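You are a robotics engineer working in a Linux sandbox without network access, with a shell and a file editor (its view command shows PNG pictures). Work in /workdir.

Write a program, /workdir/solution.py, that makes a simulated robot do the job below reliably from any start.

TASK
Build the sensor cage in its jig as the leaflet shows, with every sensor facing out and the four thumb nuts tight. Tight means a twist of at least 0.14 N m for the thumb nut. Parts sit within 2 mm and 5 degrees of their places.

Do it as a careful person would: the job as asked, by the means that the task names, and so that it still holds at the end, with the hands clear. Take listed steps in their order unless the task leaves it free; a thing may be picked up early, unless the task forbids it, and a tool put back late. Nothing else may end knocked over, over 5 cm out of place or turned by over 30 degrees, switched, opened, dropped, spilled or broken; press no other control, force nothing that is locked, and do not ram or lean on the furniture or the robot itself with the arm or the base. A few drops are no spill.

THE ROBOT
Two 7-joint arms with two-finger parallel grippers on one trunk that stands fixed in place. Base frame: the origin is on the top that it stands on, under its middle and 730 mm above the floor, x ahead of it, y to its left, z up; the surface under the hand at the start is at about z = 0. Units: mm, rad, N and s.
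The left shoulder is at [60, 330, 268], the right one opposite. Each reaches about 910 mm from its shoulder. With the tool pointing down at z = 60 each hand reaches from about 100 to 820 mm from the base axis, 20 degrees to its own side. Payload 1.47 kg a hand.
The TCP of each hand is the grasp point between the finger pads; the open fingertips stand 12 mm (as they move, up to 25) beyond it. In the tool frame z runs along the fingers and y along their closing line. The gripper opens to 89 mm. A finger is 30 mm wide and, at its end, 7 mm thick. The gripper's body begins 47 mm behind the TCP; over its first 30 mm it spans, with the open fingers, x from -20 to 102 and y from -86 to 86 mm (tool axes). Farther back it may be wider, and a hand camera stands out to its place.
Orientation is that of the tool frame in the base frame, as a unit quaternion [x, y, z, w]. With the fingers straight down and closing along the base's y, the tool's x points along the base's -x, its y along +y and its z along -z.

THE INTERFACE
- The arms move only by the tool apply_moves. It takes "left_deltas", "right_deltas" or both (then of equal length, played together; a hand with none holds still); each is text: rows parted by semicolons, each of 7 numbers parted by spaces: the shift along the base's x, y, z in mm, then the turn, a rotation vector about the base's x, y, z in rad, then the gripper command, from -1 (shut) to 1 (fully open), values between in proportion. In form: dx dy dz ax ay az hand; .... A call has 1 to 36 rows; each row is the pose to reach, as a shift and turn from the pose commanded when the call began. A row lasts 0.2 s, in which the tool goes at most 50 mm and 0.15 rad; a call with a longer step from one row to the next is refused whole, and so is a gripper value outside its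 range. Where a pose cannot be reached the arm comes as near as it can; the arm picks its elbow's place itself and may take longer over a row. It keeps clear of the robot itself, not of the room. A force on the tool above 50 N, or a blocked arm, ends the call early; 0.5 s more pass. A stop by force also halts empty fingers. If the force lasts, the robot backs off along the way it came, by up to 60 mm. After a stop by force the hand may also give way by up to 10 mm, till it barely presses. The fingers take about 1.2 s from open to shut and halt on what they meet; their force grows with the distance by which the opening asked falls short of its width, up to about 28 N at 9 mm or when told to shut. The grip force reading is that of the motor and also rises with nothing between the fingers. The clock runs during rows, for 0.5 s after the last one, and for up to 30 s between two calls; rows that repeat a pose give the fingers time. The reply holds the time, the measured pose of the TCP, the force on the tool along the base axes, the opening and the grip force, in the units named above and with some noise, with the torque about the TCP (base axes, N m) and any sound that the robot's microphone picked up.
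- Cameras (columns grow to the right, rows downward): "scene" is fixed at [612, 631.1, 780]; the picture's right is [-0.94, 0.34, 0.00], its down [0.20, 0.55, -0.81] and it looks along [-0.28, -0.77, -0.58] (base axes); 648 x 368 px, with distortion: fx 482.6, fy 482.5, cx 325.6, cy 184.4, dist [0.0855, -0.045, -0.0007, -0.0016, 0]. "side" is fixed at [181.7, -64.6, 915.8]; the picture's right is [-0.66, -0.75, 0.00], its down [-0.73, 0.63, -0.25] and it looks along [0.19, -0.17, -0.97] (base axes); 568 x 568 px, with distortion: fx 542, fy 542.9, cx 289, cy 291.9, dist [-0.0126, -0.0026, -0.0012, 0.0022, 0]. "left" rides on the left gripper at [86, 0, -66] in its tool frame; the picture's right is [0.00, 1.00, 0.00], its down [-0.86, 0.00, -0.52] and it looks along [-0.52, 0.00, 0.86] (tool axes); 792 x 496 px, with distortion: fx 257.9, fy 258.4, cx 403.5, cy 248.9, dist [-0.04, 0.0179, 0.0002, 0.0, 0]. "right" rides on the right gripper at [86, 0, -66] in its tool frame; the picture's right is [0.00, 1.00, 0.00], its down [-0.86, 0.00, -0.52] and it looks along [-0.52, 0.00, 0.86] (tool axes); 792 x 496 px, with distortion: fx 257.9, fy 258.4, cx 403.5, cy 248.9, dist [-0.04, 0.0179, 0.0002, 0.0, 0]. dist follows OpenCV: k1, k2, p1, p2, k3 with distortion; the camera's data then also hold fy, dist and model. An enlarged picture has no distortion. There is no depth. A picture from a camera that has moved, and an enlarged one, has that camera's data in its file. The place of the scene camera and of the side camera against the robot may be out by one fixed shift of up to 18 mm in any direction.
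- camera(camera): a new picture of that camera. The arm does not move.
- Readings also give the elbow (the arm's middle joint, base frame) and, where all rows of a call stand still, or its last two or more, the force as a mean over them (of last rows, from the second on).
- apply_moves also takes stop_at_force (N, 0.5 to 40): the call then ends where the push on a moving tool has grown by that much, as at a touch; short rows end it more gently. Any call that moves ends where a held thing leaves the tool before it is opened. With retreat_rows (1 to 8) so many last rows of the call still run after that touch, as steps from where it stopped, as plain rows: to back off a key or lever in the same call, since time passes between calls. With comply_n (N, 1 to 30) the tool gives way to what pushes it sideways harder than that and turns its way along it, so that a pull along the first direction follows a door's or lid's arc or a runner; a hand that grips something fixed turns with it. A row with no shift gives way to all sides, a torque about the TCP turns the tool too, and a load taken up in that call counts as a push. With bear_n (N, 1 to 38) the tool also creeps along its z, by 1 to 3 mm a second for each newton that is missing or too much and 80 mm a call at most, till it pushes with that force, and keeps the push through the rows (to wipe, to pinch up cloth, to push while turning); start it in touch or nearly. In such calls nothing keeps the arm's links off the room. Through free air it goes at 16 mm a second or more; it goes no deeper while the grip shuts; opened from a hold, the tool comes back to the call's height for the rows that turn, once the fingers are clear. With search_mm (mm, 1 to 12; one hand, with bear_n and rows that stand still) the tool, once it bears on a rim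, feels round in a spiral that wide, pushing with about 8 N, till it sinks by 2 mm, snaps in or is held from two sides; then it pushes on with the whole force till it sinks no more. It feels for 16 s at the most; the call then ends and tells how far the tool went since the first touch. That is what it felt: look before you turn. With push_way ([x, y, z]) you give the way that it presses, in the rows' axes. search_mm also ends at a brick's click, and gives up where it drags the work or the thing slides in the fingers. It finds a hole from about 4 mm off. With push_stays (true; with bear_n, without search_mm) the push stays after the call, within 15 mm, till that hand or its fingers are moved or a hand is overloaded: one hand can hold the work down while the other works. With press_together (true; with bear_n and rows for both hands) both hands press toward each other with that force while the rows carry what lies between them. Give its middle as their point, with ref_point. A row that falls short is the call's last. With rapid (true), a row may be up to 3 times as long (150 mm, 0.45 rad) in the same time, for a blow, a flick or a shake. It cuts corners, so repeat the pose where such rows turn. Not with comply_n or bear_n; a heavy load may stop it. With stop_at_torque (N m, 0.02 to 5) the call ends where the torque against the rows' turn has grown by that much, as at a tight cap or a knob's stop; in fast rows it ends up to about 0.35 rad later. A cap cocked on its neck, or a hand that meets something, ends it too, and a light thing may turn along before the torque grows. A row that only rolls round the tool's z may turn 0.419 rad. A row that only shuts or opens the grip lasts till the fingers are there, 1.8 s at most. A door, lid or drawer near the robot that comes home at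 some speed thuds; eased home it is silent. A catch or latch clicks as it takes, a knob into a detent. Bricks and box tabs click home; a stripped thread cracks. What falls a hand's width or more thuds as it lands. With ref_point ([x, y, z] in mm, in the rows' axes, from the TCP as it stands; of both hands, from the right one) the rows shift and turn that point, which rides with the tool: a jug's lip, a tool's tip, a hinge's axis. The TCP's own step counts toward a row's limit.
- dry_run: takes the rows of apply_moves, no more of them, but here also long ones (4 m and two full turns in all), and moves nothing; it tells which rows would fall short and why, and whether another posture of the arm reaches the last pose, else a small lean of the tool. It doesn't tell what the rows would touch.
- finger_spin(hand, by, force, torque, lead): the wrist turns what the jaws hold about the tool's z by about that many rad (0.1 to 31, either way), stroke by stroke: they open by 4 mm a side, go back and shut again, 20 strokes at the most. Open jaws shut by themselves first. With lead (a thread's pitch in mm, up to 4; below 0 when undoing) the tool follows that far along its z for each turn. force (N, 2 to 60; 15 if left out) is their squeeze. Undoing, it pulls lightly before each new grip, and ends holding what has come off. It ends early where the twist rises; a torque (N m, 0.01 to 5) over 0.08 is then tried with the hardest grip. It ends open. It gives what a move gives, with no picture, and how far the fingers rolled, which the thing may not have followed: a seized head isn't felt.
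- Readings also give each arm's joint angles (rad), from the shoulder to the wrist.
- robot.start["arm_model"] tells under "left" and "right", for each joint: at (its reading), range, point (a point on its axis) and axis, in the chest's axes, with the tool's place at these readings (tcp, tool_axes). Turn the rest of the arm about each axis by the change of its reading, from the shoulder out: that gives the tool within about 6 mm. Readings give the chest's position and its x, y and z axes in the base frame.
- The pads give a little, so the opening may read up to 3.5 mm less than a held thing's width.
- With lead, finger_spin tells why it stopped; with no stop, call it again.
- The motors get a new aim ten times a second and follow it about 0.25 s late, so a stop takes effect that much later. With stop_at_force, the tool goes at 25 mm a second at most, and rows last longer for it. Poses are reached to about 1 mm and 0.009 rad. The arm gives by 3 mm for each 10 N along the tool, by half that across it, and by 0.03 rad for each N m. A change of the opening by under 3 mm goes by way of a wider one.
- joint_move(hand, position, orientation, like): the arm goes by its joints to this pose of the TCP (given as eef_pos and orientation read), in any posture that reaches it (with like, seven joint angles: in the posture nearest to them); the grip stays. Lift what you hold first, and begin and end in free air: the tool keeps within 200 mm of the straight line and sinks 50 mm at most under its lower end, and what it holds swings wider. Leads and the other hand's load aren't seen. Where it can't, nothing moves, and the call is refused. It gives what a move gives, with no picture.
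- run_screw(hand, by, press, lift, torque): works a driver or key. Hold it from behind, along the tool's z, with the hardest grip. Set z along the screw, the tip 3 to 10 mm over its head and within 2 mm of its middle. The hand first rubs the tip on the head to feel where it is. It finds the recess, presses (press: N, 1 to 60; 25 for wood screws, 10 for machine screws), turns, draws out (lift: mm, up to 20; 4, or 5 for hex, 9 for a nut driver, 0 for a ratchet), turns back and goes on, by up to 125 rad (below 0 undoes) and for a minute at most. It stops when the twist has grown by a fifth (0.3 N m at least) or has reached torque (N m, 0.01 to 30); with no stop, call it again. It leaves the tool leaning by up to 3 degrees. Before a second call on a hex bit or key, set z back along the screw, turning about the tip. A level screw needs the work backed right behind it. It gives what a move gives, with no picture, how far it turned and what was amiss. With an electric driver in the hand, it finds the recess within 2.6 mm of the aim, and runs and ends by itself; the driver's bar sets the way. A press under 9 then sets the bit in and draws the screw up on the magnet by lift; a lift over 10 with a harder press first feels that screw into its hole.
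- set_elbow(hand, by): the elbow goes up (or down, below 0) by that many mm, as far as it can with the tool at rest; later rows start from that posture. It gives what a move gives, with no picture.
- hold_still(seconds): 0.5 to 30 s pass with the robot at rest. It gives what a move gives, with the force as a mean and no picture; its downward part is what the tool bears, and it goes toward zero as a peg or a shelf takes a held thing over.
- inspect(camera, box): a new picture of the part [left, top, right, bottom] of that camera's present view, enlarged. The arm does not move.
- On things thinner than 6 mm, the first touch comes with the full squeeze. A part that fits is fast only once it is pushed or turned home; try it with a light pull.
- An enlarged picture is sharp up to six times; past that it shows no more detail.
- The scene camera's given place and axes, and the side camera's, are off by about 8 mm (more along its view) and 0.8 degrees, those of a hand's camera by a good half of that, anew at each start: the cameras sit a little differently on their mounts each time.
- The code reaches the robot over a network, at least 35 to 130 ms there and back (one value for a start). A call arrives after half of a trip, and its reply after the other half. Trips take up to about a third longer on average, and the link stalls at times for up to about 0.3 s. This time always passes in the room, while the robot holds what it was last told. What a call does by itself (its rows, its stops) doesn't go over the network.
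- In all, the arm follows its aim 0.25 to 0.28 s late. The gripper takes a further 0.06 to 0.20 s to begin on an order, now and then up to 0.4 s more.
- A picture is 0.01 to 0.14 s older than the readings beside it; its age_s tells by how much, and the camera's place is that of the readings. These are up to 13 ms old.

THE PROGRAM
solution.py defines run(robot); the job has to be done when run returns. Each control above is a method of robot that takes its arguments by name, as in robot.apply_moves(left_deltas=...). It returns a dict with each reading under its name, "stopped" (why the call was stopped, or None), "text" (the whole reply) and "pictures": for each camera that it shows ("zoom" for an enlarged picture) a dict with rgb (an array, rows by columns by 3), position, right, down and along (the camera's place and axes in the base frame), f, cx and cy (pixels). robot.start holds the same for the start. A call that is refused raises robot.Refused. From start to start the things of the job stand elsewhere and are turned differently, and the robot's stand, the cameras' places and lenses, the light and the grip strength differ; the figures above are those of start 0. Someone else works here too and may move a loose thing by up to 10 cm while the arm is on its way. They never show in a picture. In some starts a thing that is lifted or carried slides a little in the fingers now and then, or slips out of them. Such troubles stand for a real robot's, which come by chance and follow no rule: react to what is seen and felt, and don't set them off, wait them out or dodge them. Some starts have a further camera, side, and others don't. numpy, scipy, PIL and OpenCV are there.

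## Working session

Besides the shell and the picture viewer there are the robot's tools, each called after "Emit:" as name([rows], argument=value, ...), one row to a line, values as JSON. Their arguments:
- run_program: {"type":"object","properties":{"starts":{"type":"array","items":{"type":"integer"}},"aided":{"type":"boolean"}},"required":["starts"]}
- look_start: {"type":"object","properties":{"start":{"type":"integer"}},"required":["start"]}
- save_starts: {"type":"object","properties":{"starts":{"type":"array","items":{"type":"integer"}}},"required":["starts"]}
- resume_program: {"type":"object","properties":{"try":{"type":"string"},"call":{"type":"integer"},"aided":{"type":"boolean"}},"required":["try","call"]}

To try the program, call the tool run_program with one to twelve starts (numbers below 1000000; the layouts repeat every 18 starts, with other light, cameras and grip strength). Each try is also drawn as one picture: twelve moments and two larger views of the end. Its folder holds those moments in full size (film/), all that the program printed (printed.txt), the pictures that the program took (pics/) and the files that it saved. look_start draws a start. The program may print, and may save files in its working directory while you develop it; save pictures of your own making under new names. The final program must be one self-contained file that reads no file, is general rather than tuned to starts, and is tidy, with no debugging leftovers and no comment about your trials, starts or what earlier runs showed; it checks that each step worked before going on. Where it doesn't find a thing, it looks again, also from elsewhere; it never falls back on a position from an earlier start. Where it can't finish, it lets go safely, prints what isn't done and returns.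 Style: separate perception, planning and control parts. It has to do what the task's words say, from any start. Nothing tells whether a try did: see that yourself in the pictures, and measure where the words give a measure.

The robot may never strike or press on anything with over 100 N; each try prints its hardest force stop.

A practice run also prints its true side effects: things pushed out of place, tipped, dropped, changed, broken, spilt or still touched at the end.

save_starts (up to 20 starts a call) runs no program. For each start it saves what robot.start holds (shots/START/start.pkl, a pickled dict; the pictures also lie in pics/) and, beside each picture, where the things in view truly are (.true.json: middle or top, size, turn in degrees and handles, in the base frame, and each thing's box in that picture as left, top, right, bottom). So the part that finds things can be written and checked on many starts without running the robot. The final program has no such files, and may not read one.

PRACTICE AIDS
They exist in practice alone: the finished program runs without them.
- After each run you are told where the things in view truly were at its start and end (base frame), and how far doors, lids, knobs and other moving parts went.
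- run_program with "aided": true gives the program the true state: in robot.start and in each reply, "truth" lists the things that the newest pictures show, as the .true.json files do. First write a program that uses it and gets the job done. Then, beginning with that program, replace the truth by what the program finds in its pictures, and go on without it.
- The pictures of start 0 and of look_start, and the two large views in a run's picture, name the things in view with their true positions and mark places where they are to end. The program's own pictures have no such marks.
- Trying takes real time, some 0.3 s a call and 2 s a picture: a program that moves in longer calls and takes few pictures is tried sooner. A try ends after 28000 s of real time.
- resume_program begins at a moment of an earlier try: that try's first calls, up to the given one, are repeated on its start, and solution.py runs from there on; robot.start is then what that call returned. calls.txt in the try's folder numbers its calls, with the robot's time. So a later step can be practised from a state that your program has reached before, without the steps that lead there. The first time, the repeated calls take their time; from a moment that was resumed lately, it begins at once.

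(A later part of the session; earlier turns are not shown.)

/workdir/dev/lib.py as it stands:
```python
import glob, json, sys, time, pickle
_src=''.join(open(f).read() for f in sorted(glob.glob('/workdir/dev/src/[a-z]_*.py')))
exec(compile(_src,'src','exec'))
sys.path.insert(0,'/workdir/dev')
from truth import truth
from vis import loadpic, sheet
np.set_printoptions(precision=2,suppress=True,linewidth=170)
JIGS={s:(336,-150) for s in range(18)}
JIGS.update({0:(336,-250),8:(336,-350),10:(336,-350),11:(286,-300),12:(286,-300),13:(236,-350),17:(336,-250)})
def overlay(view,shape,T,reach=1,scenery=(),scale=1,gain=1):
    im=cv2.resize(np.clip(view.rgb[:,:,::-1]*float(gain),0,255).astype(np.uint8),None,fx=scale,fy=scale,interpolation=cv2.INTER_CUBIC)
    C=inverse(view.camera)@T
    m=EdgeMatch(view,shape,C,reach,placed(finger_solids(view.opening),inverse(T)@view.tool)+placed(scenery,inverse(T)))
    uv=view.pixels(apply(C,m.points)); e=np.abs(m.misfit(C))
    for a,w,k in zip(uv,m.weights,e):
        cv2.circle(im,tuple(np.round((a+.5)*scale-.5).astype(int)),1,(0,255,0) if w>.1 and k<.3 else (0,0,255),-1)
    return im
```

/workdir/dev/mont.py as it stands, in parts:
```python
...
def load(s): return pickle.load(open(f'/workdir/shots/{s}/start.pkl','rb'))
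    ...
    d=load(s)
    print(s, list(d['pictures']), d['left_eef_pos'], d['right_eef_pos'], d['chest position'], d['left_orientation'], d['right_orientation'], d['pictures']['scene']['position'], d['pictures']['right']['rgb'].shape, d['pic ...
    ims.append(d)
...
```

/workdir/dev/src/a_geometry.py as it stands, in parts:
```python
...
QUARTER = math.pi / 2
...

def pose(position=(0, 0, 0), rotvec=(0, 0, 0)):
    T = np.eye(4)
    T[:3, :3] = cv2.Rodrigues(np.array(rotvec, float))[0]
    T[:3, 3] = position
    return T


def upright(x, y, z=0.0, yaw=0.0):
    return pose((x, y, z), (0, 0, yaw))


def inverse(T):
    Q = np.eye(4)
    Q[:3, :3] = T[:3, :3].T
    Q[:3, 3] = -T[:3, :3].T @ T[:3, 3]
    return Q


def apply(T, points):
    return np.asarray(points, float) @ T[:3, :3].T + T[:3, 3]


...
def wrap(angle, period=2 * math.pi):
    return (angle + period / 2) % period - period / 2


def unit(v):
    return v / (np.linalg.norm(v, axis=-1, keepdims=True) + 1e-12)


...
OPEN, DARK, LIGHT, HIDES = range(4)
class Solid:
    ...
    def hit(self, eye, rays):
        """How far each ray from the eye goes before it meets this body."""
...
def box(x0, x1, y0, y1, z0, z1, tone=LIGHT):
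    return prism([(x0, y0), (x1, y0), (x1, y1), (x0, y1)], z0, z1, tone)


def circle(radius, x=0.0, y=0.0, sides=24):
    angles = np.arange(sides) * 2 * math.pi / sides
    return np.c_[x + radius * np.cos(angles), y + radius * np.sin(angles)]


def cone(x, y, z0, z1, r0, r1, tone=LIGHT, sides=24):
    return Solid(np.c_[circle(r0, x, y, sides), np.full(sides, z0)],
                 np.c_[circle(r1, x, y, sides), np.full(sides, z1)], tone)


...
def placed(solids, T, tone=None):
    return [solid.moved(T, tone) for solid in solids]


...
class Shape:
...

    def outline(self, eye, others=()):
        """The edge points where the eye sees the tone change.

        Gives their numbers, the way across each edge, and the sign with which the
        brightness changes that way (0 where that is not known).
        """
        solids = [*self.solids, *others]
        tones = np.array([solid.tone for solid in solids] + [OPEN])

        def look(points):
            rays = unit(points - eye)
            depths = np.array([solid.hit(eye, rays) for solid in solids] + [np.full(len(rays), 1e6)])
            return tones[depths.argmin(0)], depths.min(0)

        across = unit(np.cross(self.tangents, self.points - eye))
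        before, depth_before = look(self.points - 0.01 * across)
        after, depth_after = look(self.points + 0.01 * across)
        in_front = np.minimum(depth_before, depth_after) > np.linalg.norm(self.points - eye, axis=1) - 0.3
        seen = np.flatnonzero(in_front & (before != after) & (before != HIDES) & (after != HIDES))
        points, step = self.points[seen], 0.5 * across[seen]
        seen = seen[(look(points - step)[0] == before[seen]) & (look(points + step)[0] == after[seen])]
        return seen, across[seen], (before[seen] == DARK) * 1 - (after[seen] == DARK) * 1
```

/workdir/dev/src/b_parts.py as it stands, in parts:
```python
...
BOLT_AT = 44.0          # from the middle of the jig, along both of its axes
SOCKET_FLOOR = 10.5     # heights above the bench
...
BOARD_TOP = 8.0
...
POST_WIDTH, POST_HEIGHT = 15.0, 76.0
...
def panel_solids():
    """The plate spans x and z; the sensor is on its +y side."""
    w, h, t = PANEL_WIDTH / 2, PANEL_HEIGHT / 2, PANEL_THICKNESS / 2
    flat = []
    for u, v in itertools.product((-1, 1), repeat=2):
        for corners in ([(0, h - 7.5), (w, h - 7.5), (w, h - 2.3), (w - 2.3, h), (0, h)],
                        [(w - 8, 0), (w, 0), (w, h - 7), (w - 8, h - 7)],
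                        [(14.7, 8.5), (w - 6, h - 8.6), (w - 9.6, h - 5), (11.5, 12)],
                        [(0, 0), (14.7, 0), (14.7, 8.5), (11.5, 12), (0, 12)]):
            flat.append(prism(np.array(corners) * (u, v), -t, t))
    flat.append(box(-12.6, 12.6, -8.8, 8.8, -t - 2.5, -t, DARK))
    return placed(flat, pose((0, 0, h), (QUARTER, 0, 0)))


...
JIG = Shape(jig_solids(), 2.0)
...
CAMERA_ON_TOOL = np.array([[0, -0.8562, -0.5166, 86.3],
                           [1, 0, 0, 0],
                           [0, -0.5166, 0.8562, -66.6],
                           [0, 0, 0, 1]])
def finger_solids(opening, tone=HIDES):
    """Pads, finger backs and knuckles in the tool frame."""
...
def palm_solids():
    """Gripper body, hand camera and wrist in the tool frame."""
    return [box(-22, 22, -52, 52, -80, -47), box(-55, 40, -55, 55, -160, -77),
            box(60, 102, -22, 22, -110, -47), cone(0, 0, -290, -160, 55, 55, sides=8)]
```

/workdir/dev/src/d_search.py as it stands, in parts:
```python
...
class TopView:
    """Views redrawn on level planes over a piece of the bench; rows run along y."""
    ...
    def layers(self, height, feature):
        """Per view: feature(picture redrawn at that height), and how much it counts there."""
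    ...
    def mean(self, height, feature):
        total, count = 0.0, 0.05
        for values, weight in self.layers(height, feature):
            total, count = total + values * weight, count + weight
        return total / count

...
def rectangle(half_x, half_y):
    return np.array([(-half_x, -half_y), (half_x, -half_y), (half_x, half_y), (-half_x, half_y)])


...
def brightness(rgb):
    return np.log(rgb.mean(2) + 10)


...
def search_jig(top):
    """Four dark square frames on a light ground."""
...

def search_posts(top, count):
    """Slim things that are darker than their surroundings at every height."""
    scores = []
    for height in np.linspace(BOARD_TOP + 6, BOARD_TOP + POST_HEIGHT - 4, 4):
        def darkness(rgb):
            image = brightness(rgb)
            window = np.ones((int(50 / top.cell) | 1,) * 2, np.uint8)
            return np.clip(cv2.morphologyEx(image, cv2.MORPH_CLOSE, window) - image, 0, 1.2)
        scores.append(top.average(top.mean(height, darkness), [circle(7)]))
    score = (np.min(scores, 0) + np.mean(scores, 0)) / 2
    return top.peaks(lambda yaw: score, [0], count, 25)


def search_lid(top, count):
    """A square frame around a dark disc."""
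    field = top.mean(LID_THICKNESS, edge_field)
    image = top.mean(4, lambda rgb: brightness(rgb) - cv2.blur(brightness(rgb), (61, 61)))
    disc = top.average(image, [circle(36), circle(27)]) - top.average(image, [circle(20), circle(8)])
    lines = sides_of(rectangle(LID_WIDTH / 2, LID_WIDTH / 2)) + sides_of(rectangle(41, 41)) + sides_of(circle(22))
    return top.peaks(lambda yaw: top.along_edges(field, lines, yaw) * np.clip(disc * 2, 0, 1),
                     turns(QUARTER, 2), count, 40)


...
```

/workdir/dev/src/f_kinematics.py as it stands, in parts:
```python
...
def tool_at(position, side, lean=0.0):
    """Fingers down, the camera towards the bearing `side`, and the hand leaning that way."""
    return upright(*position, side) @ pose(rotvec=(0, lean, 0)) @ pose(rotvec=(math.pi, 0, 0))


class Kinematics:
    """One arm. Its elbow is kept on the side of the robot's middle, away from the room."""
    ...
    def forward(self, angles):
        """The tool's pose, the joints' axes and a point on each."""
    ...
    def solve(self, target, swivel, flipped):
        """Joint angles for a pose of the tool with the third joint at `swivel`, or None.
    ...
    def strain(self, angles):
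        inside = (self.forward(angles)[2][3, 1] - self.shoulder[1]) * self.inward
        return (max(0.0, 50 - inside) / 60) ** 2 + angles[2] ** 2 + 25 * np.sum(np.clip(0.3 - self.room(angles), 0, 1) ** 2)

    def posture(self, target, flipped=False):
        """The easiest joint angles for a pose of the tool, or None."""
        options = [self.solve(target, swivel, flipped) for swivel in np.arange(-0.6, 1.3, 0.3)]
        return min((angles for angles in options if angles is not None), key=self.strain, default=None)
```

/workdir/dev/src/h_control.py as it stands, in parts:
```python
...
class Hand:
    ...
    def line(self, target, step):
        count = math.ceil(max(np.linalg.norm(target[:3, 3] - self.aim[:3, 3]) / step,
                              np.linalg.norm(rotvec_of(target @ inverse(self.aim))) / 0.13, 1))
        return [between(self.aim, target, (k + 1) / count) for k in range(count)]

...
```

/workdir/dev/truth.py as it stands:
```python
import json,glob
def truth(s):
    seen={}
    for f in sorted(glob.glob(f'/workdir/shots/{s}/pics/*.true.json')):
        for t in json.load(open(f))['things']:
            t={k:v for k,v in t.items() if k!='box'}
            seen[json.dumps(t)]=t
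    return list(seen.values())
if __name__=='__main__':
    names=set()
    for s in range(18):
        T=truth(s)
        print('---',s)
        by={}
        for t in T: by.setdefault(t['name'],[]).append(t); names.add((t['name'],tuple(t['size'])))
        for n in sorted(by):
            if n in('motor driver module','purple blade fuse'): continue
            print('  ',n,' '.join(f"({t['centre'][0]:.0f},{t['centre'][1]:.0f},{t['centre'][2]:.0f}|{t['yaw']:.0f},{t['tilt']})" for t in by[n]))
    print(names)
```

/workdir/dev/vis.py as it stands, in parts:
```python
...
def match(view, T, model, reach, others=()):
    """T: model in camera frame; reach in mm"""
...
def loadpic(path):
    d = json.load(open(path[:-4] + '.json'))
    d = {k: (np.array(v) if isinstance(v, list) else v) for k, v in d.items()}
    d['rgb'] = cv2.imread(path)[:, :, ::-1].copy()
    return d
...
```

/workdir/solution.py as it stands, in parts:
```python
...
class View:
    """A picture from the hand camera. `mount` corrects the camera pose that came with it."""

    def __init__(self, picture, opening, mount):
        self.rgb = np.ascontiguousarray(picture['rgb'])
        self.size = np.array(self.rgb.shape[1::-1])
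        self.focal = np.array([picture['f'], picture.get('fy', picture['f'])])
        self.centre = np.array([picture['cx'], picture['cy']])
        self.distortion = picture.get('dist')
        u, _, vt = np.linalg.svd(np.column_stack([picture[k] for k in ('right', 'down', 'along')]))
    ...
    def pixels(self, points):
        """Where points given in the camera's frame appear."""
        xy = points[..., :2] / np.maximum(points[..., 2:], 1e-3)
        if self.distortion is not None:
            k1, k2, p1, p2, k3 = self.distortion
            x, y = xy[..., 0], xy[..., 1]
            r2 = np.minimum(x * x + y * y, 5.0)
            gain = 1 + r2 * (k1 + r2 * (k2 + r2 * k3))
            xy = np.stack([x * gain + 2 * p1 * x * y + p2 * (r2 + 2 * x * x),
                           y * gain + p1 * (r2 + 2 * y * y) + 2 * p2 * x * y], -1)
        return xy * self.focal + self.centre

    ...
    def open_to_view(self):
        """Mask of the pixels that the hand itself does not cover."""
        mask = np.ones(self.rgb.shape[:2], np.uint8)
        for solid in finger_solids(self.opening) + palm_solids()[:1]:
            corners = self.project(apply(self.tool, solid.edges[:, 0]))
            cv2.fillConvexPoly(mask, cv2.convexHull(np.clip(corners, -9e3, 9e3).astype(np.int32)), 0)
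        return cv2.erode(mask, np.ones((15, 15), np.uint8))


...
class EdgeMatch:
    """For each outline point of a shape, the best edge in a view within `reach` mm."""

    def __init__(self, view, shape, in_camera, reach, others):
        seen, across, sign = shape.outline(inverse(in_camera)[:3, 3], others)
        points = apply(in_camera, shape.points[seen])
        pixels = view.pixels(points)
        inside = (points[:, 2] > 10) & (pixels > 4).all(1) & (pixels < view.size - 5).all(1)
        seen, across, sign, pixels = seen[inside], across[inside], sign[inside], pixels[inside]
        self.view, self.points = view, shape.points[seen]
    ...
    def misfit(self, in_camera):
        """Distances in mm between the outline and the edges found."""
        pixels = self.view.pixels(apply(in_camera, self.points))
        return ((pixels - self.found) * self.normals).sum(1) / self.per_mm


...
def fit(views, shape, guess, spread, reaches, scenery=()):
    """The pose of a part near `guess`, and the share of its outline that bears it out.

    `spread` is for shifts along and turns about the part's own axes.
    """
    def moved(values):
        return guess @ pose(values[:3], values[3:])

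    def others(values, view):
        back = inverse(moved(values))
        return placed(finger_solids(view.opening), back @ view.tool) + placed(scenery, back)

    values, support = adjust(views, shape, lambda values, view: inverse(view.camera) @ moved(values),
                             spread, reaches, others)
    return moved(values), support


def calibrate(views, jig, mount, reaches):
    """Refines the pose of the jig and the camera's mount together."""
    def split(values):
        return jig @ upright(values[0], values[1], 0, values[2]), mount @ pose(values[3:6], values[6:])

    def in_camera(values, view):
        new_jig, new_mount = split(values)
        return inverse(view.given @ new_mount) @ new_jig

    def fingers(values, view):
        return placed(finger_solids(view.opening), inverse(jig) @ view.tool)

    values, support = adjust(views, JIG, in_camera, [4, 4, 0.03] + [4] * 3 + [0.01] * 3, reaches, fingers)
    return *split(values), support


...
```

View /workdir/dev/v.png

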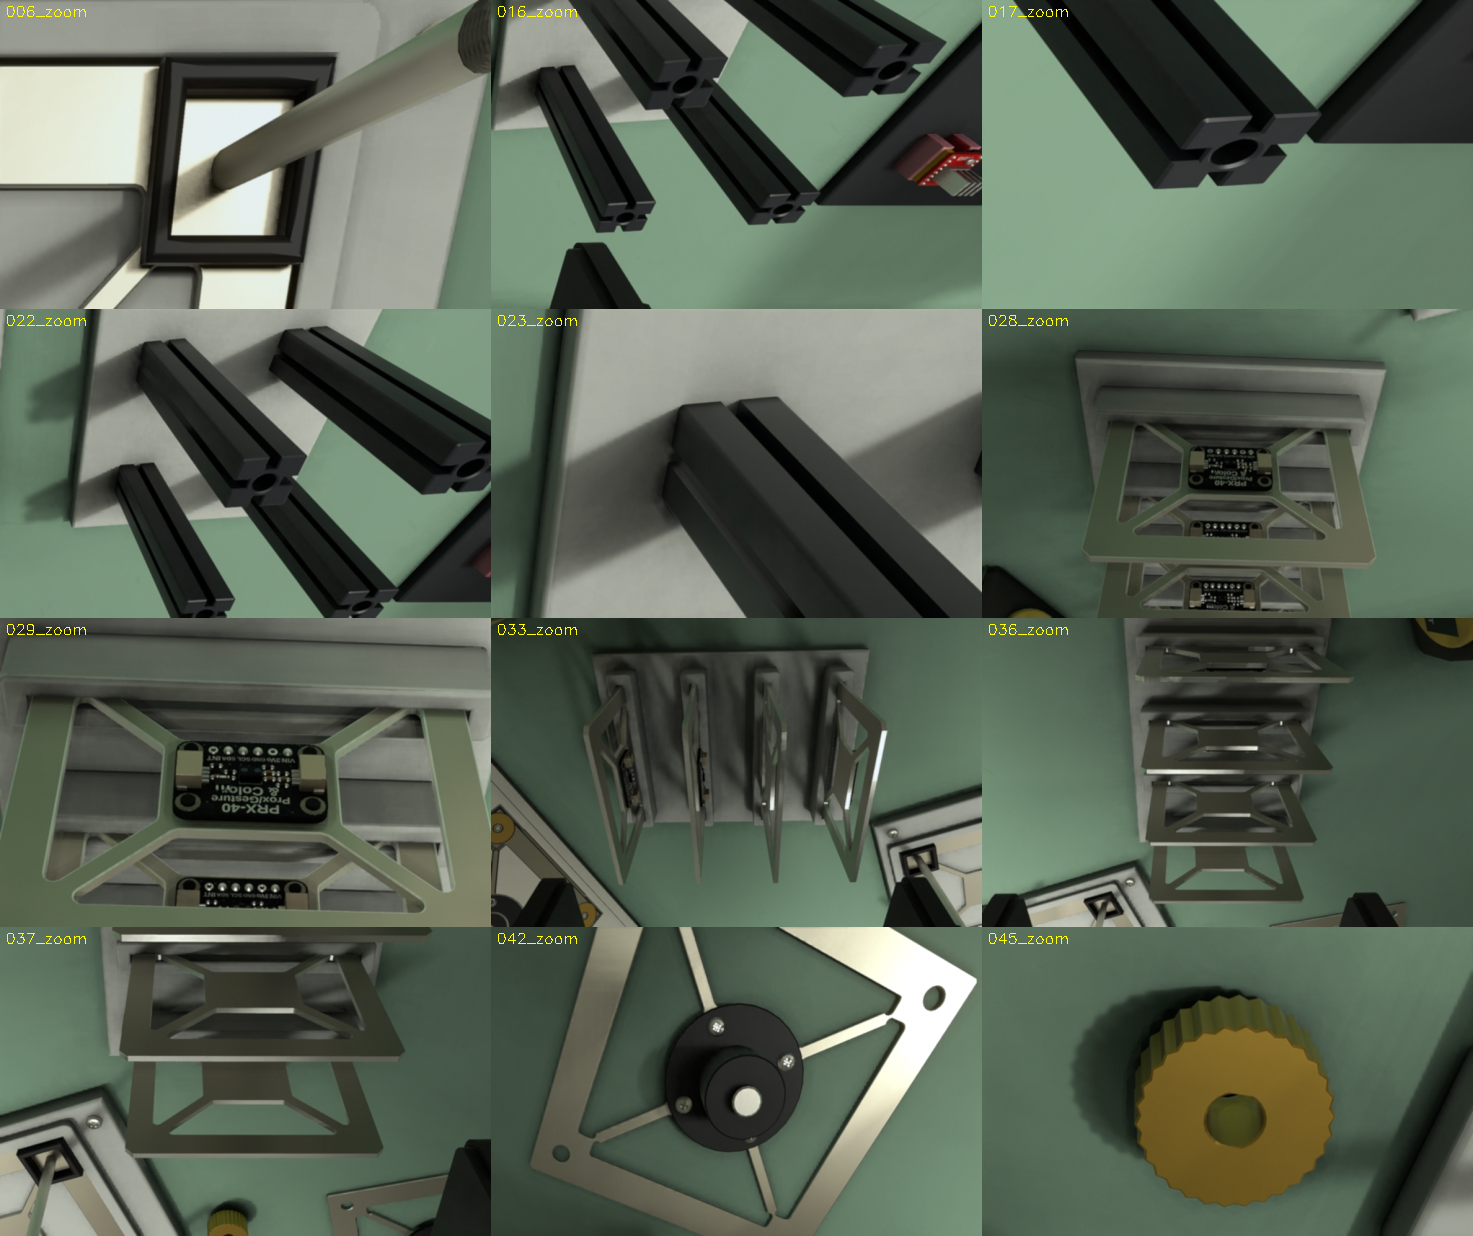

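```bash
cd /workdir/dev; cat > t7.py <<'E'
from lib import *
st=pickle.load(open('/workdir/shots/13/start.pkl','rb'))
K=Kinematics(st,'right')
for p,side in [((220,-320,280),1.2),((192,-306,230),1.57),((192,-306,230),-.8),((192,-394,230),1.57),((192,-394,230),-1.57),((192,-350,230),.8),((192,-350,230),.3),((236,-306,230),-1.57),((236,-306,230),-.3),((236,-306,230),1.57),((242,-344,230),-.3)]:
    q=K.posture(tool_at(p,side),True)
    print(p,round(side,1),q,None if q is None else (K.forward(q)[2][3],round(K.strain(q),2)))
E
python t7.py; ls ../runs/009_start13/film ../runs/009_start13/pics
```

```text
(220, -320, 280) 1.2 [-1.31 -0.93  0.6   2.47 -2.67 -1.51  0.98] (array([  35.75, -119.56,  477.42]), np.float64(0.97))
(192, -306, 230) 1.6 [-1.34 -1.12  0.6   2.7  -2.61 -1.5   0.48] (array([ 32.64, -84.03, 433.74]), np.float64(0.88))
(192, -306, 230) -0.8 [-0.41 -0.72  0.3   2.62 -2.93 -1.22 -2.59] (array([ -75.38, -254.62,  522.34]), np.float64(0.9))
(192, -394, 230) 1.6 [-1.73 -0.94  0.6   2.64 -2.66 -1.37  0.12] (array([ 123.4 , -126.89,  476.5 ]), np.float64(0.37))
(192, -394, 230) -1.6 [-1.   -0.66  0.3   2.58 -2.95 -1.2  -2.4 ] (array([  -2.25, -205.03,  531.13]), np.float64(1.02))
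(192, -350, 230) 0.8 [-0.74 -0.72  0.3   2.62 -2.93 -1.22  1.76] (array([ -44.03, -214.03,  521.85]), np.float64(0.89))
(192, -350, 230) 0.3 [-0.74 -0.72  0.3   2.62 -2.93 -1.22  2.26] (array([ -44.  , -214.04,  521.88]), np.float64(0.89))
(236, -306, 230) -1.6 [-0.88 -0.68  0.6   2.52 -2.76 -1.23 -2.1 ] (array([ -12.61, -194.59,  523.18]), np.float64(0.36))
(236, -306, 230) -0.3 [-0.88 -0.68  0.6   2.52 -2.76 -1.23  2.91] (array([ -12.63, -194.73,  523.25]), np.float64(0.99))
(236, -306, 230) 1.6 [-0.88 -0.68  0.6   2.52 -2.76 -1.23  1.04] (array([ -12.72, -194.63,  523.17]), np.float64(0.36))
(242, -344, 230) -0.3 [-1.07 -0.65  0.6   2.51 -2.77 -1.22  2.74] (array([  17.42, -191.07,  528.04]), np.float64(0.37))
../runs/009_start13/film:
00_0s.png
01_7s.png
02_18s.png
03_18s.png
04_24s.png
05_42s.png
06_48s.png
07_61s.png
08_67s.png
09_72s.png
10_88s.png
11_88s.png

../runs/009_start13/pics:
000_left.json
000_left.png
000_right.json
000_right.png
000_scene.json
000_scene.png
000_side.json
000_side.png
011_scene.json
011_scene.png
012_right.json
012_right.png
```

View /workdir/runs/009_start13/film.png

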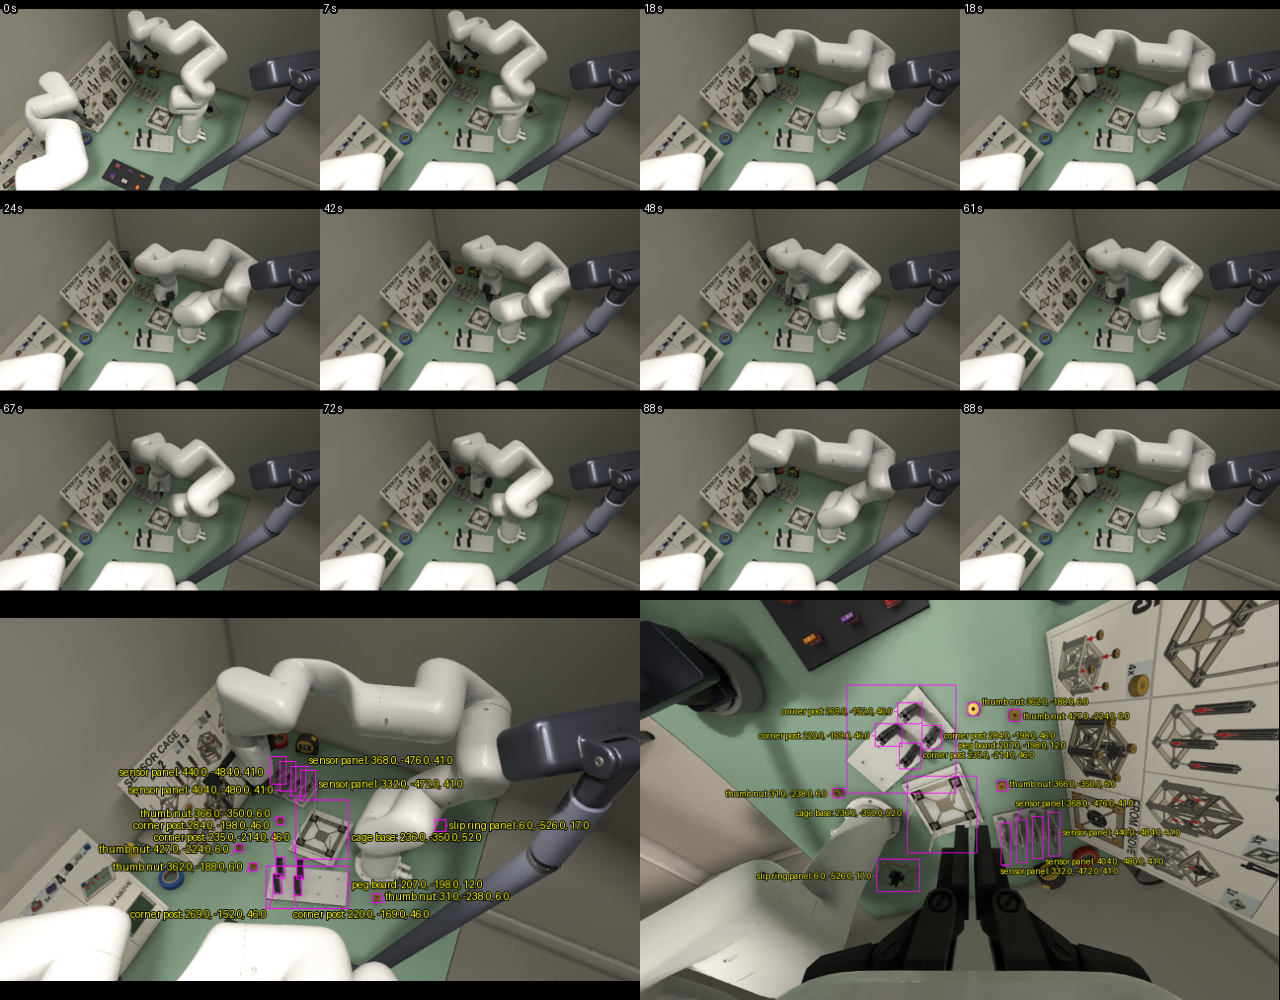

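```bash
cd /workdir/dev; python - <<'E'
import re
# ---------- geometry: outline in world terms, HIDES only when in front
s=open('src/a_geometry.py').read()
i=s.index('    def outline(')
s=s[:i]+'''    def outline(self, at, eye, others=()):
        """The edge points where the eye sees the tone change, with the shape at the pose `at`.

        Gives their numbers, the way across each edge in the shape's frame, and the sign with
        which the brightness changes that way (0 where that is not known).
        """
        own_eye = apply(inverse(at), eye)
        tones = np.array([solid.tone for solid in (*self.solids, *others)] + [OPEN])

        def look(points):
            """The tone seen towards each point, and how far behind the point it lies."""
            rays = unit(points - own_eye)
            depths = np.array([solid.hit(own_eye, rays) for solid in self.solids]
                              + [solid.hit(eye, rays @ at[:3, :3].T) for solid in others]
                              + [np.full(len(rays), 1e6)])
            tone, behind = tones[depths.argmin(0)], depths.min(0) - np.linalg.norm(points - own_eye, axis=1)
            return np.where((tone == HIDES) & (behind > 3), OPEN, tone), behind

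        across = unit(np.cross(self.tangents, self.points - own_eye))
        before, behind_before = look(self.points - 0.01 * across)
        after, behind_after = look(self.points + 0.01 * across)
        in_front = np.minimum(behind_before, behind_after) > -0.3
        seen = np.flatnonzero(in_front & (before != after) & (before != HIDES) & (after != HIDES))
        points, step = self.points[seen], 0.5 * across[seen]
        seen = seen[(look(points - step)[0] == before[seen]) & (look(points + step)[0] == after[seen])]
        return seen, across[seen], (before[seen] == DARK) * 1 - (after[seen] == DARK) * 1


'''
open('src/a_geometry.py','w').write(s)

s=open('src/b_parts.py').read()
s=s.replace('''    """The plate spans x and z; the sensor is on its +y side."""''','''    """The plate spans x and z. Room is left for the sensor on either face."""''')
s=s.replace('''    flat.append(box(-12.6, 12.6, -8.8, 8.8, -t - 2.5, -t, DARK))
''','''    flat.append(box(-12.6, 12.6, -8.8, 8.8, -t - 5, t + 5, HIDES))
''')
s=s.replace('''    return [box(-22, 22, -52, 52, -80, -47), box(-55, 40, -55, 55, -160, -77),
            box(60, 102, -22, 22, -110, -47), cone(0, 0, -290, -160, 55, 55, sides=8)]''','''    return [box(-22, 22, -52, 52, -80, -47), cone(0, 0, -160, -77, 54, 54, sides=8),
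            box(60, 102, -22, 22, -110, -47), cone(0, 0, -290, -160, 46, 46, sides=8)]''')
open('src/b_parts.py','w').write(s)
E
cat > src/c_perception.py <<'E'
# ======================================================================================
# Perception: pictures, and fitting shapes to the edges in them
# ======================================================================================

class View:
    """A picture from the hand camera. `mount` corrects the camera pose that came with it."""

    def __init__(self, picture, opening, mount):
        self.rgb = np.ascontiguousarray(picture['rgb'])
        self.size = np.array(self.rgb.shape[1::-1])
        self.focal = np.array([picture['f'], picture.get('fy', picture['f'])])
        self.centre = np.array([picture['cx'], picture['cy']])
        self.distortion = picture.get('dist')
        u, _, vt = np.linalg.svd(np.column_stack([picture[k] for k in ('right', 'down', 'along')]))
        self.given = pose(picture['position'])
        self.given[:3, :3] = u @ vt
        self.tool = self.given @ inverse(CAMERA_ON_TOOL)
        self.fingers = placed(finger_solids(opening), self.tool)
        self.mount = mount
        self.tones = cv2.GaussianBlur(np.sqrt(self.rgb.astype(np.float32) + 8), (0, 0), 0.7)

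    @property
    def camera(self):
        return self.given @ self.mount

    def pixels(self, points):
        """Where points given in the camera's frame appear."""
        xy = points[..., :2] / np.maximum(points[..., 2:], 1e-3)
        if self.distortion is not None:
            k1, k2, p1, p2, k3 = self.distortion
            x, y = xy[..., 0], xy[..., 1]
            r2 = np.minimum(x * x + y * y, 5.0)
            gain = 1 + r2 * (k1 + r2 * (k2 + r2 * k3))
            xy = np.stack([x * gain + 2 * p1 * x * y + p2 * (r2 + 2 * x * x),
                           y * gain + p1 * (r2 + 2 * y * y) + 2 * p2 * x * y], -1)
        return xy * self.focal + self.centre

    def project(self, points):
        return self.pixels(apply(inverse(self.camera), points))

    def open_to_view(self):
        """Mask of the pixels that the hand itself does not cover."""
        mask = np.ones(self.rgb.shape[:2], np.uint8)
        for solid in self.fingers + placed(palm_solids()[:1], self.tool):
            corners = self.project(solid.edges[:, 0])
            cv2.fillConvexPoly(mask, cv2.convexHull(np.clip(corners, -9e3, 9e3).astype(np.int32)), 0)
        return cv2.erode(mask, np.ones((15, 15), np.uint8))


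class Eye:
    """The camera on a hand."""

    def __init__(self, robot, hand):
        self.robot, self.hand, self.mount = robot, hand, np.eye(4)
        self.lens = View(robot.start['pictures'][hand.name], hand.opening, self.mount)

    def wide(self):
        picture = self.robot.camera(camera=self.hand.name)['pictures'][self.hand.name]
        return View(picture, self.hand.opening, self.mount)

    def close(self, points):
        """An enlarged picture that takes in these points."""
        pixels = self.lens.pixels(apply(inverse(self.hand.pose @ CAMERA_ON_TOOL @ self.mount), points))
        size = self.lens.size
        low, high = np.clip(pixels.min(0), 0, size), np.clip(pixels.max(0), 0, size)
        half = size * np.clip(((high - low) / size).max(), 1 / 5, 1) / 2
        middle = np.clip((low + high) / 2, half, size - half)
        frame = [int(v) for v in (*(middle - half), *(middle + half))]
        picture = self.robot.inspect(camera=self.hand.name, box=frame)['pictures']['zoom']
        return View(picture, self.hand.opening, self.mount)


def sample(image, pixels, border=cv2.BORDER_REPLICATE):
    pixels = pixels.astype(np.float32)
    return cv2.remap(image, pixels[..., 0], pixels[..., 1], cv2.INTER_LINEAR, borderMode=border)


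class EdgeMatch:
    """For each outline point of a shape, the best edge in a view within `reach` mm."""

    def __init__(self, view, shape, at, camera, reach, scenery):
        seen, across, sign = shape.outline(at, camera[:3, 3], [*view.fingers, *scenery])
        in_camera = inverse(camera) @ at
        points = apply(in_camera, shape.points[seen])
        pixels = view.pixels(points)
        inside = (points[:, 2] > 10) & (pixels > 4).all(1) & (pixels < view.size - 5).all(1)
        seen, across, sign, pixels = seen[inside], across[inside], sign[inside], pixels[inside]
        self.view, self.points = view, shape.points[seen]

        def shift(way):
            return (view.pixels(apply(in_camera, self.points + 0.1 * way)) - pixels) * 10

        along = unit(shift(shape.tangents[seen]))
        normals = np.c_[-along[:, 1], along[:, 0]]
        per_mm = (shift(across) * normals).sum(1)
        self.normals, self.per_mm = normals * np.sign(per_mm)[:, None], np.abs(per_mm) + 1e-6
        self.found, self.weights = pixels, np.zeros(len(seen))
        if len(seen):
            self._scan(along, sign, np.maximum(reach * self.per_mm, 2.0)[:, None])

    def _scan(self, along, sign, span):
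        count = int(min(span.max(), 90)) + 2
        steps = np.arange(-count, count + 1)
        lines = self.found[:, None] + steps[:, None] * self.normals[:, None]
        profile = sum(sample(self.view.tones, lines + k * along[:, None]) for k in (-2, 0, 2)) / 3
        slope = (profile[:, 2:] - profile[:, :-2]) / 2
        slope = np.where(sign[:, None] != 0, sign[:, None] * slope.mean(2), np.sqrt((slope ** 2).mean(2)))
        steps, middle = steps[2:-2], slope[:, 1:-1]
        peaks = (middle >= slope[:, :-2]) & (middle > slope[:, 2:]) & (np.abs(steps) <= span)
        merit = np.where(peaks, middle, 0) * np.exp(-0.7 * (steps / span) ** 2)
        row, best = np.arange(len(merit)), merit.argmax(1)
        a, b, c = (slope[row, best + k] for k in range(3))
        offsets = steps[best] + np.clip(0.5 * (a - c) / np.minimum(a - 2 * b + c, -1e-6), -0.5, 0.5)
        self.found = self.found + offsets[:, None] * self.normals
        self.weights = np.where(merit[row, best] > 0, np.clip((b - 0.06) / 0.25, 0, 1), 0)

    def misfit(self, at, camera):
        """Distances in mm between the outline and the edges found."""
        pixels = self.view.pixels(apply(inverse(camera) @ at, self.points))
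        return ((pixels - self.found) * self.normals).sum(1) / self.per_mm


def adjust(views, shape, poses, spread, reaches, scenery=()):
    """Finds the values for which the shape lies on its edges.

    poses(values, view) gives the poses of the shape and of the camera. The values start at
    zero, and `spread` tells how far each is expected to be off. Gives them, and the share
    of the outline that lies on an edge in the end.
    """
    spread = np.asarray(spread, float)
    values, free = np.zeros(len(spread)), np.flatnonzero(spread)
    support = 0.0
    for reach in reaches:
        matches = [EdgeMatch(view, shape, *poses(values, view), reach, scenery) for view in views]

        def misfit(trial):
            return np.concatenate([match.misfit(*poses(trial, match.view)) for match in matches])

        strength = np.concatenate([match.weights for match in matches])
        if len(strength) < 12:
            return values, 0.0
        errors = misfit(values)
        jacobian = np.column_stack([misfit(values + 1e-3 * np.diag(spread)[k]) - errors for k in free]) * 1e3
        scale, step = max(reach / 3, 0.1), np.zeros(len(free))
        for _ in range(8):
            weights = strength / (1 + ((errors + jacobian @ step) / scale) ** 2) ** 2 / (0.3 + 2 * scale) ** 2
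            step = -np.linalg.solve(jacobian.T @ (jacobian * weights[:, None]) + np.eye(len(free)),
                                    jacobian.T @ (weights * errors) + values[free] / spread[free])
        values[free] += step * spread[free]
        tolerance = np.maximum(0.3, 0.8 / np.concatenate([match.per_mm for match in matches]))
        support = float(np.mean((strength > 0.1) & (np.abs(errors + jacobian @ step) < tolerance)))
    return values, support


def fit(views, shape, guess, spread, reaches, scenery=()):
    """The pose of a part near `guess`, and the share of its outline that bears it out.

    `spread` is for shifts along and turns about the part's own axes.
    """
    def moved(values):
        return guess @ pose(values[:3], values[3:])

    values, support = adjust(views, shape, lambda values, view: (moved(values), view.camera),
                             spread, reaches, scenery)
    return moved(values), support


def scan(views, shape, guesses, radius, step, scenery=()):
    """Slides each guess over the bench; gives the pose whose outline meets the most contrast."""
    ticks = np.arange(-radius, radius + step / 2, step)
    shifts = np.array([(x, y, 0) for x in ticks for y in ticks])

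    def evidence(view, guess):
        seen, across, sign = shape.outline(guess, view.camera[:3, 3], [*view.fingers, *scenery])
        seen, across, sign = (values[::len(seen) // 120 + 1] for values in (seen, across, sign))
        if not len(seen):
            return np.zeros((len(shifts), 1))

        def change(way):
            ends = [apply(guess, shape.points[seen] + k * step * way) + shifts[:, None] for k in (-0.7, 0.7)]
            before, after = (sample(view.tones, view.project(end)) for end in ends)
            return after - before

        over, along = change(across), np.abs(change(shape.tangents[seen])).mean(2)
        over = np.where(sign != 0, sign * over.mean(2), np.abs(over).mean(2))
        return np.clip(over, -1, 1) - np.clip(along, 0, 1)

    scores = np.array([np.hstack([evidence(view, guess) for view in views]).mean(1) for guess in guesses])
    guess, shift = np.unravel_index(scores.argmax(), scores.shape)
    return pose(shifts[shift]) @ guesses[guess]


def calibrate(views, jig, mount, reaches, sightings=()):
    """Refines the pose of the jig and the camera's mount together.

    Sightings, the jig as each view alone shows it, first bring both roughly into line.
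    """
    spread = np.array([6, 6, 0.03] + [5] * 3 + [0.01] * 3)

    def split(values):
        return jig @ upright(values[0], values[1], 0, values[2]), mount @ pose(values[3:6], values[6:])

    def poses(values, view):
        new_jig, new_mount = split(values)
        return new_jig, view.given @ new_mount

    def disagreement(values):
        sockets = np.c_[rectangle(BOLT_AT, BOLT_AT), np.full(4, SOCKET_FLOOR + 2.5)]
        errors = [values / spread]
        for view, sighting in zip(views, sightings):
            at, camera = poses(values, view)
            errors += list(view.pixels(apply(inverse(camera) @ at, sockets)) - view.project(apply(sighting, sockets)))
        return np.concatenate(errors)

    if sightings:
        jig, mount = split(least_squares(disagreement, np.zeros(9), x_scale=spread, loss='soft_l1').x)
    values, support = adjust(views, JIG, poses, spread, reaches)
    return *split(values), support


E
python - <<'E'
s=open('/workdir/dev/src/d_search.py').read()
i=s.index('def search_posts'); j=s.index('def search_lid')
s=s[:i]+'''def search_posts(top, count):
    """Slim things that each view shows darker than what lies to both sides, at every height."""
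    cells = np.dstack([top.x - top.low[0], top.y - top.low[1]]) / top.cell
    scores = []
    for height in np.linspace(BOARD_TOP + 8, BOARD_TOP + POST_HEIGHT - 6, 4):
        total, weights = 0.0, 0.05
        for view, (image, weight) in zip(top.views, top.layers(height, lambda rgb: cv2.blur(brightness(rgb), (3, 3)))):
            across = unit(np.dstack([view.camera[1, 3] - top.y, top.x - view.camera[0, 3]])) / top.cell
            a, b, c, d = (sample(image, cells + k * across) for k in (-14, -5, 5, 14))
            ridge = np.clip((np.minimum(a, d) - np.maximum(b, c)) / 0.6, 0, 1)
            dark = np.clip((cv2.blur(image, (41, 41)) - np.maximum(b, c)) / 0.6, 0, 1)
            total, weights = total + weight * (0.7 * ridge + 0.3 * dark), weights + weight
        scores.append(total / weights)
    score = (np.min(scores, 0) + np.mean(scores, 0)) / 2
    return top.peaks(lambda yaw: score, [0], count, 30)


'''+s[j:]
open('/workdir/dev/src/d_search.py','w').write(s)
s=open('/workdir/dev/lib.py').read()
i=s.index('def overlay')
s=s[:i]+open('/dev/stdin').read() if False else s[:i]+'''def overlay(view,shape,T,reach=1,scenery=(),scale=1,gain=1):
    im=cv2.resize(np.clip(view.rgb[:,:,::-1]*float(gain),0,255).astype(np.uint8),None,fx=scale,fy=scale,interpolation=cv2.INTER_CUBIC)
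    m=EdgeMatch(view,shape,T,view.camera,reach,scenery)
    uv=view.project(apply(T,m.points)); e=np.abs(m.misfit(T,view.camera))
    for a,w,k in zip(uv,m.weights,e):
        cv2.circle(im,tuple(np.round((a+.5)*scale-.5).astype(int)),1,(0,255,0) if w>.1 and k<.3 else (0,0,255),-1)
    return im
'''
open('/workdir/dev/lib.py','w').write(s)
E
cat > t6.py <<'E'
from lib import *
def near(T,name,x,y):
    c=[t for t in T if t['name']==name]
    return min(math.hypot(t['centre'][0]-x,t['centre'][1]-y) for t in c)
for s in (0,1,2,3,22,23,24,26,27,10,29):
    fs=sorted(glob.glob(f'/workdir/runs/008_start{s}/pics/*right.png'))[1:]
    V=[View(loadpic(f),4.5,np.eye(4)) for f in fs]
    J=np.array(JIGS[s%18]); W=[];S=[]
    t0=time.time()
    for v in V:
        sc,x,y,w=search_jig(TopView([v],J-110,J+110,1.5))[0]
        if sc>.15: W.append(v); S.append(upright(x,y,0,wrap(w,QUARTER)))
    jig,mount,sup=calibrate(W,S[0],np.eye(4),[4,3,2,1.5],S)
    for v in V: v.mount=mount
    T=truth(s%18)
    top=TopView(V,jig[:2,3]-(330,330),jig[:2,3]+(260,330),2)
    r=search_posts(top,6)
    print(s,len(W),jig[:2,3]-J,round(sup,2),*[f'[{a:.2f} d{near(T,"corner post",x,y):.0f}]' for a,x,y,w in r],round(time.time()-t0,1))
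E
python t6.py
```

```text
0 5 [0.01 0.89] 0.84 [0.82 d4] [0.75 d2] [0.72 d6] [0.52 d0] [0.38 d36] [0.36 d33] 4.0
1 4 [ 0.22 -0.25] 0.82 [0.88 d5] [0.79 d3] [0.56 d6] [0.56 d6] [0.31 d24] [0.25 d278] 3.9
2 5 [-0.28  0.27] 0.84 [0.78 d5] [0.69 d7] [0.52 d10] [0.49 d2] [0.30 d36] [0.26 d425] 4.3
3 5 [-0.57 -0.03] 0.84 [0.69 d3] [0.69 d3] [0.68 d5] [0.65 d5] [0.39 d223] [0.32 d205] 3.9
22 5 [-0.13  0.28] 0.82 [0.77 d6] [0.76 d6] [0.75 d1] [0.71 d1] [0.26 d37] [0.24 d327] 4.0
23 5 [-0.78  0.07] 0.83 [0.82 d3] [0.82 d5] [0.75 d2] [0.73 d7] [0.27 d286] [0.26 d300] 4.0
24 5 [-0.28  0.44] 0.8 [0.49 d5] [0.35 d313] [0.35 d38] [0.33 d12] [0.33 d356] [0.31 d13] 4.2
26 5 [0.48 0.17] 0.84 [0.87 d1] [0.82 d1] [0.80 d1] [0.75 d1] [0.39 d191] [0.35 d126] 4.2
27 5 [0.47 0.31] 0.83 [0.95 d1] [0.71 d2] [0.67 d2] [0.60 d8] [0.24 d45] [0.24 d354] 4.1
10 4 [-0.73  0.62] 0.78 [0.78 d1] [0.77 d0] [0.75 d2] [0.68 d1] [0.32 d174] [0.30 d35] 3.8
29 5 [0.23 0.07] 0.85 [0.88 d1] [0.87 d4] [0.80 d3] [0.76 d1] [0.40 d297] [0.38 d282] 4.0
```

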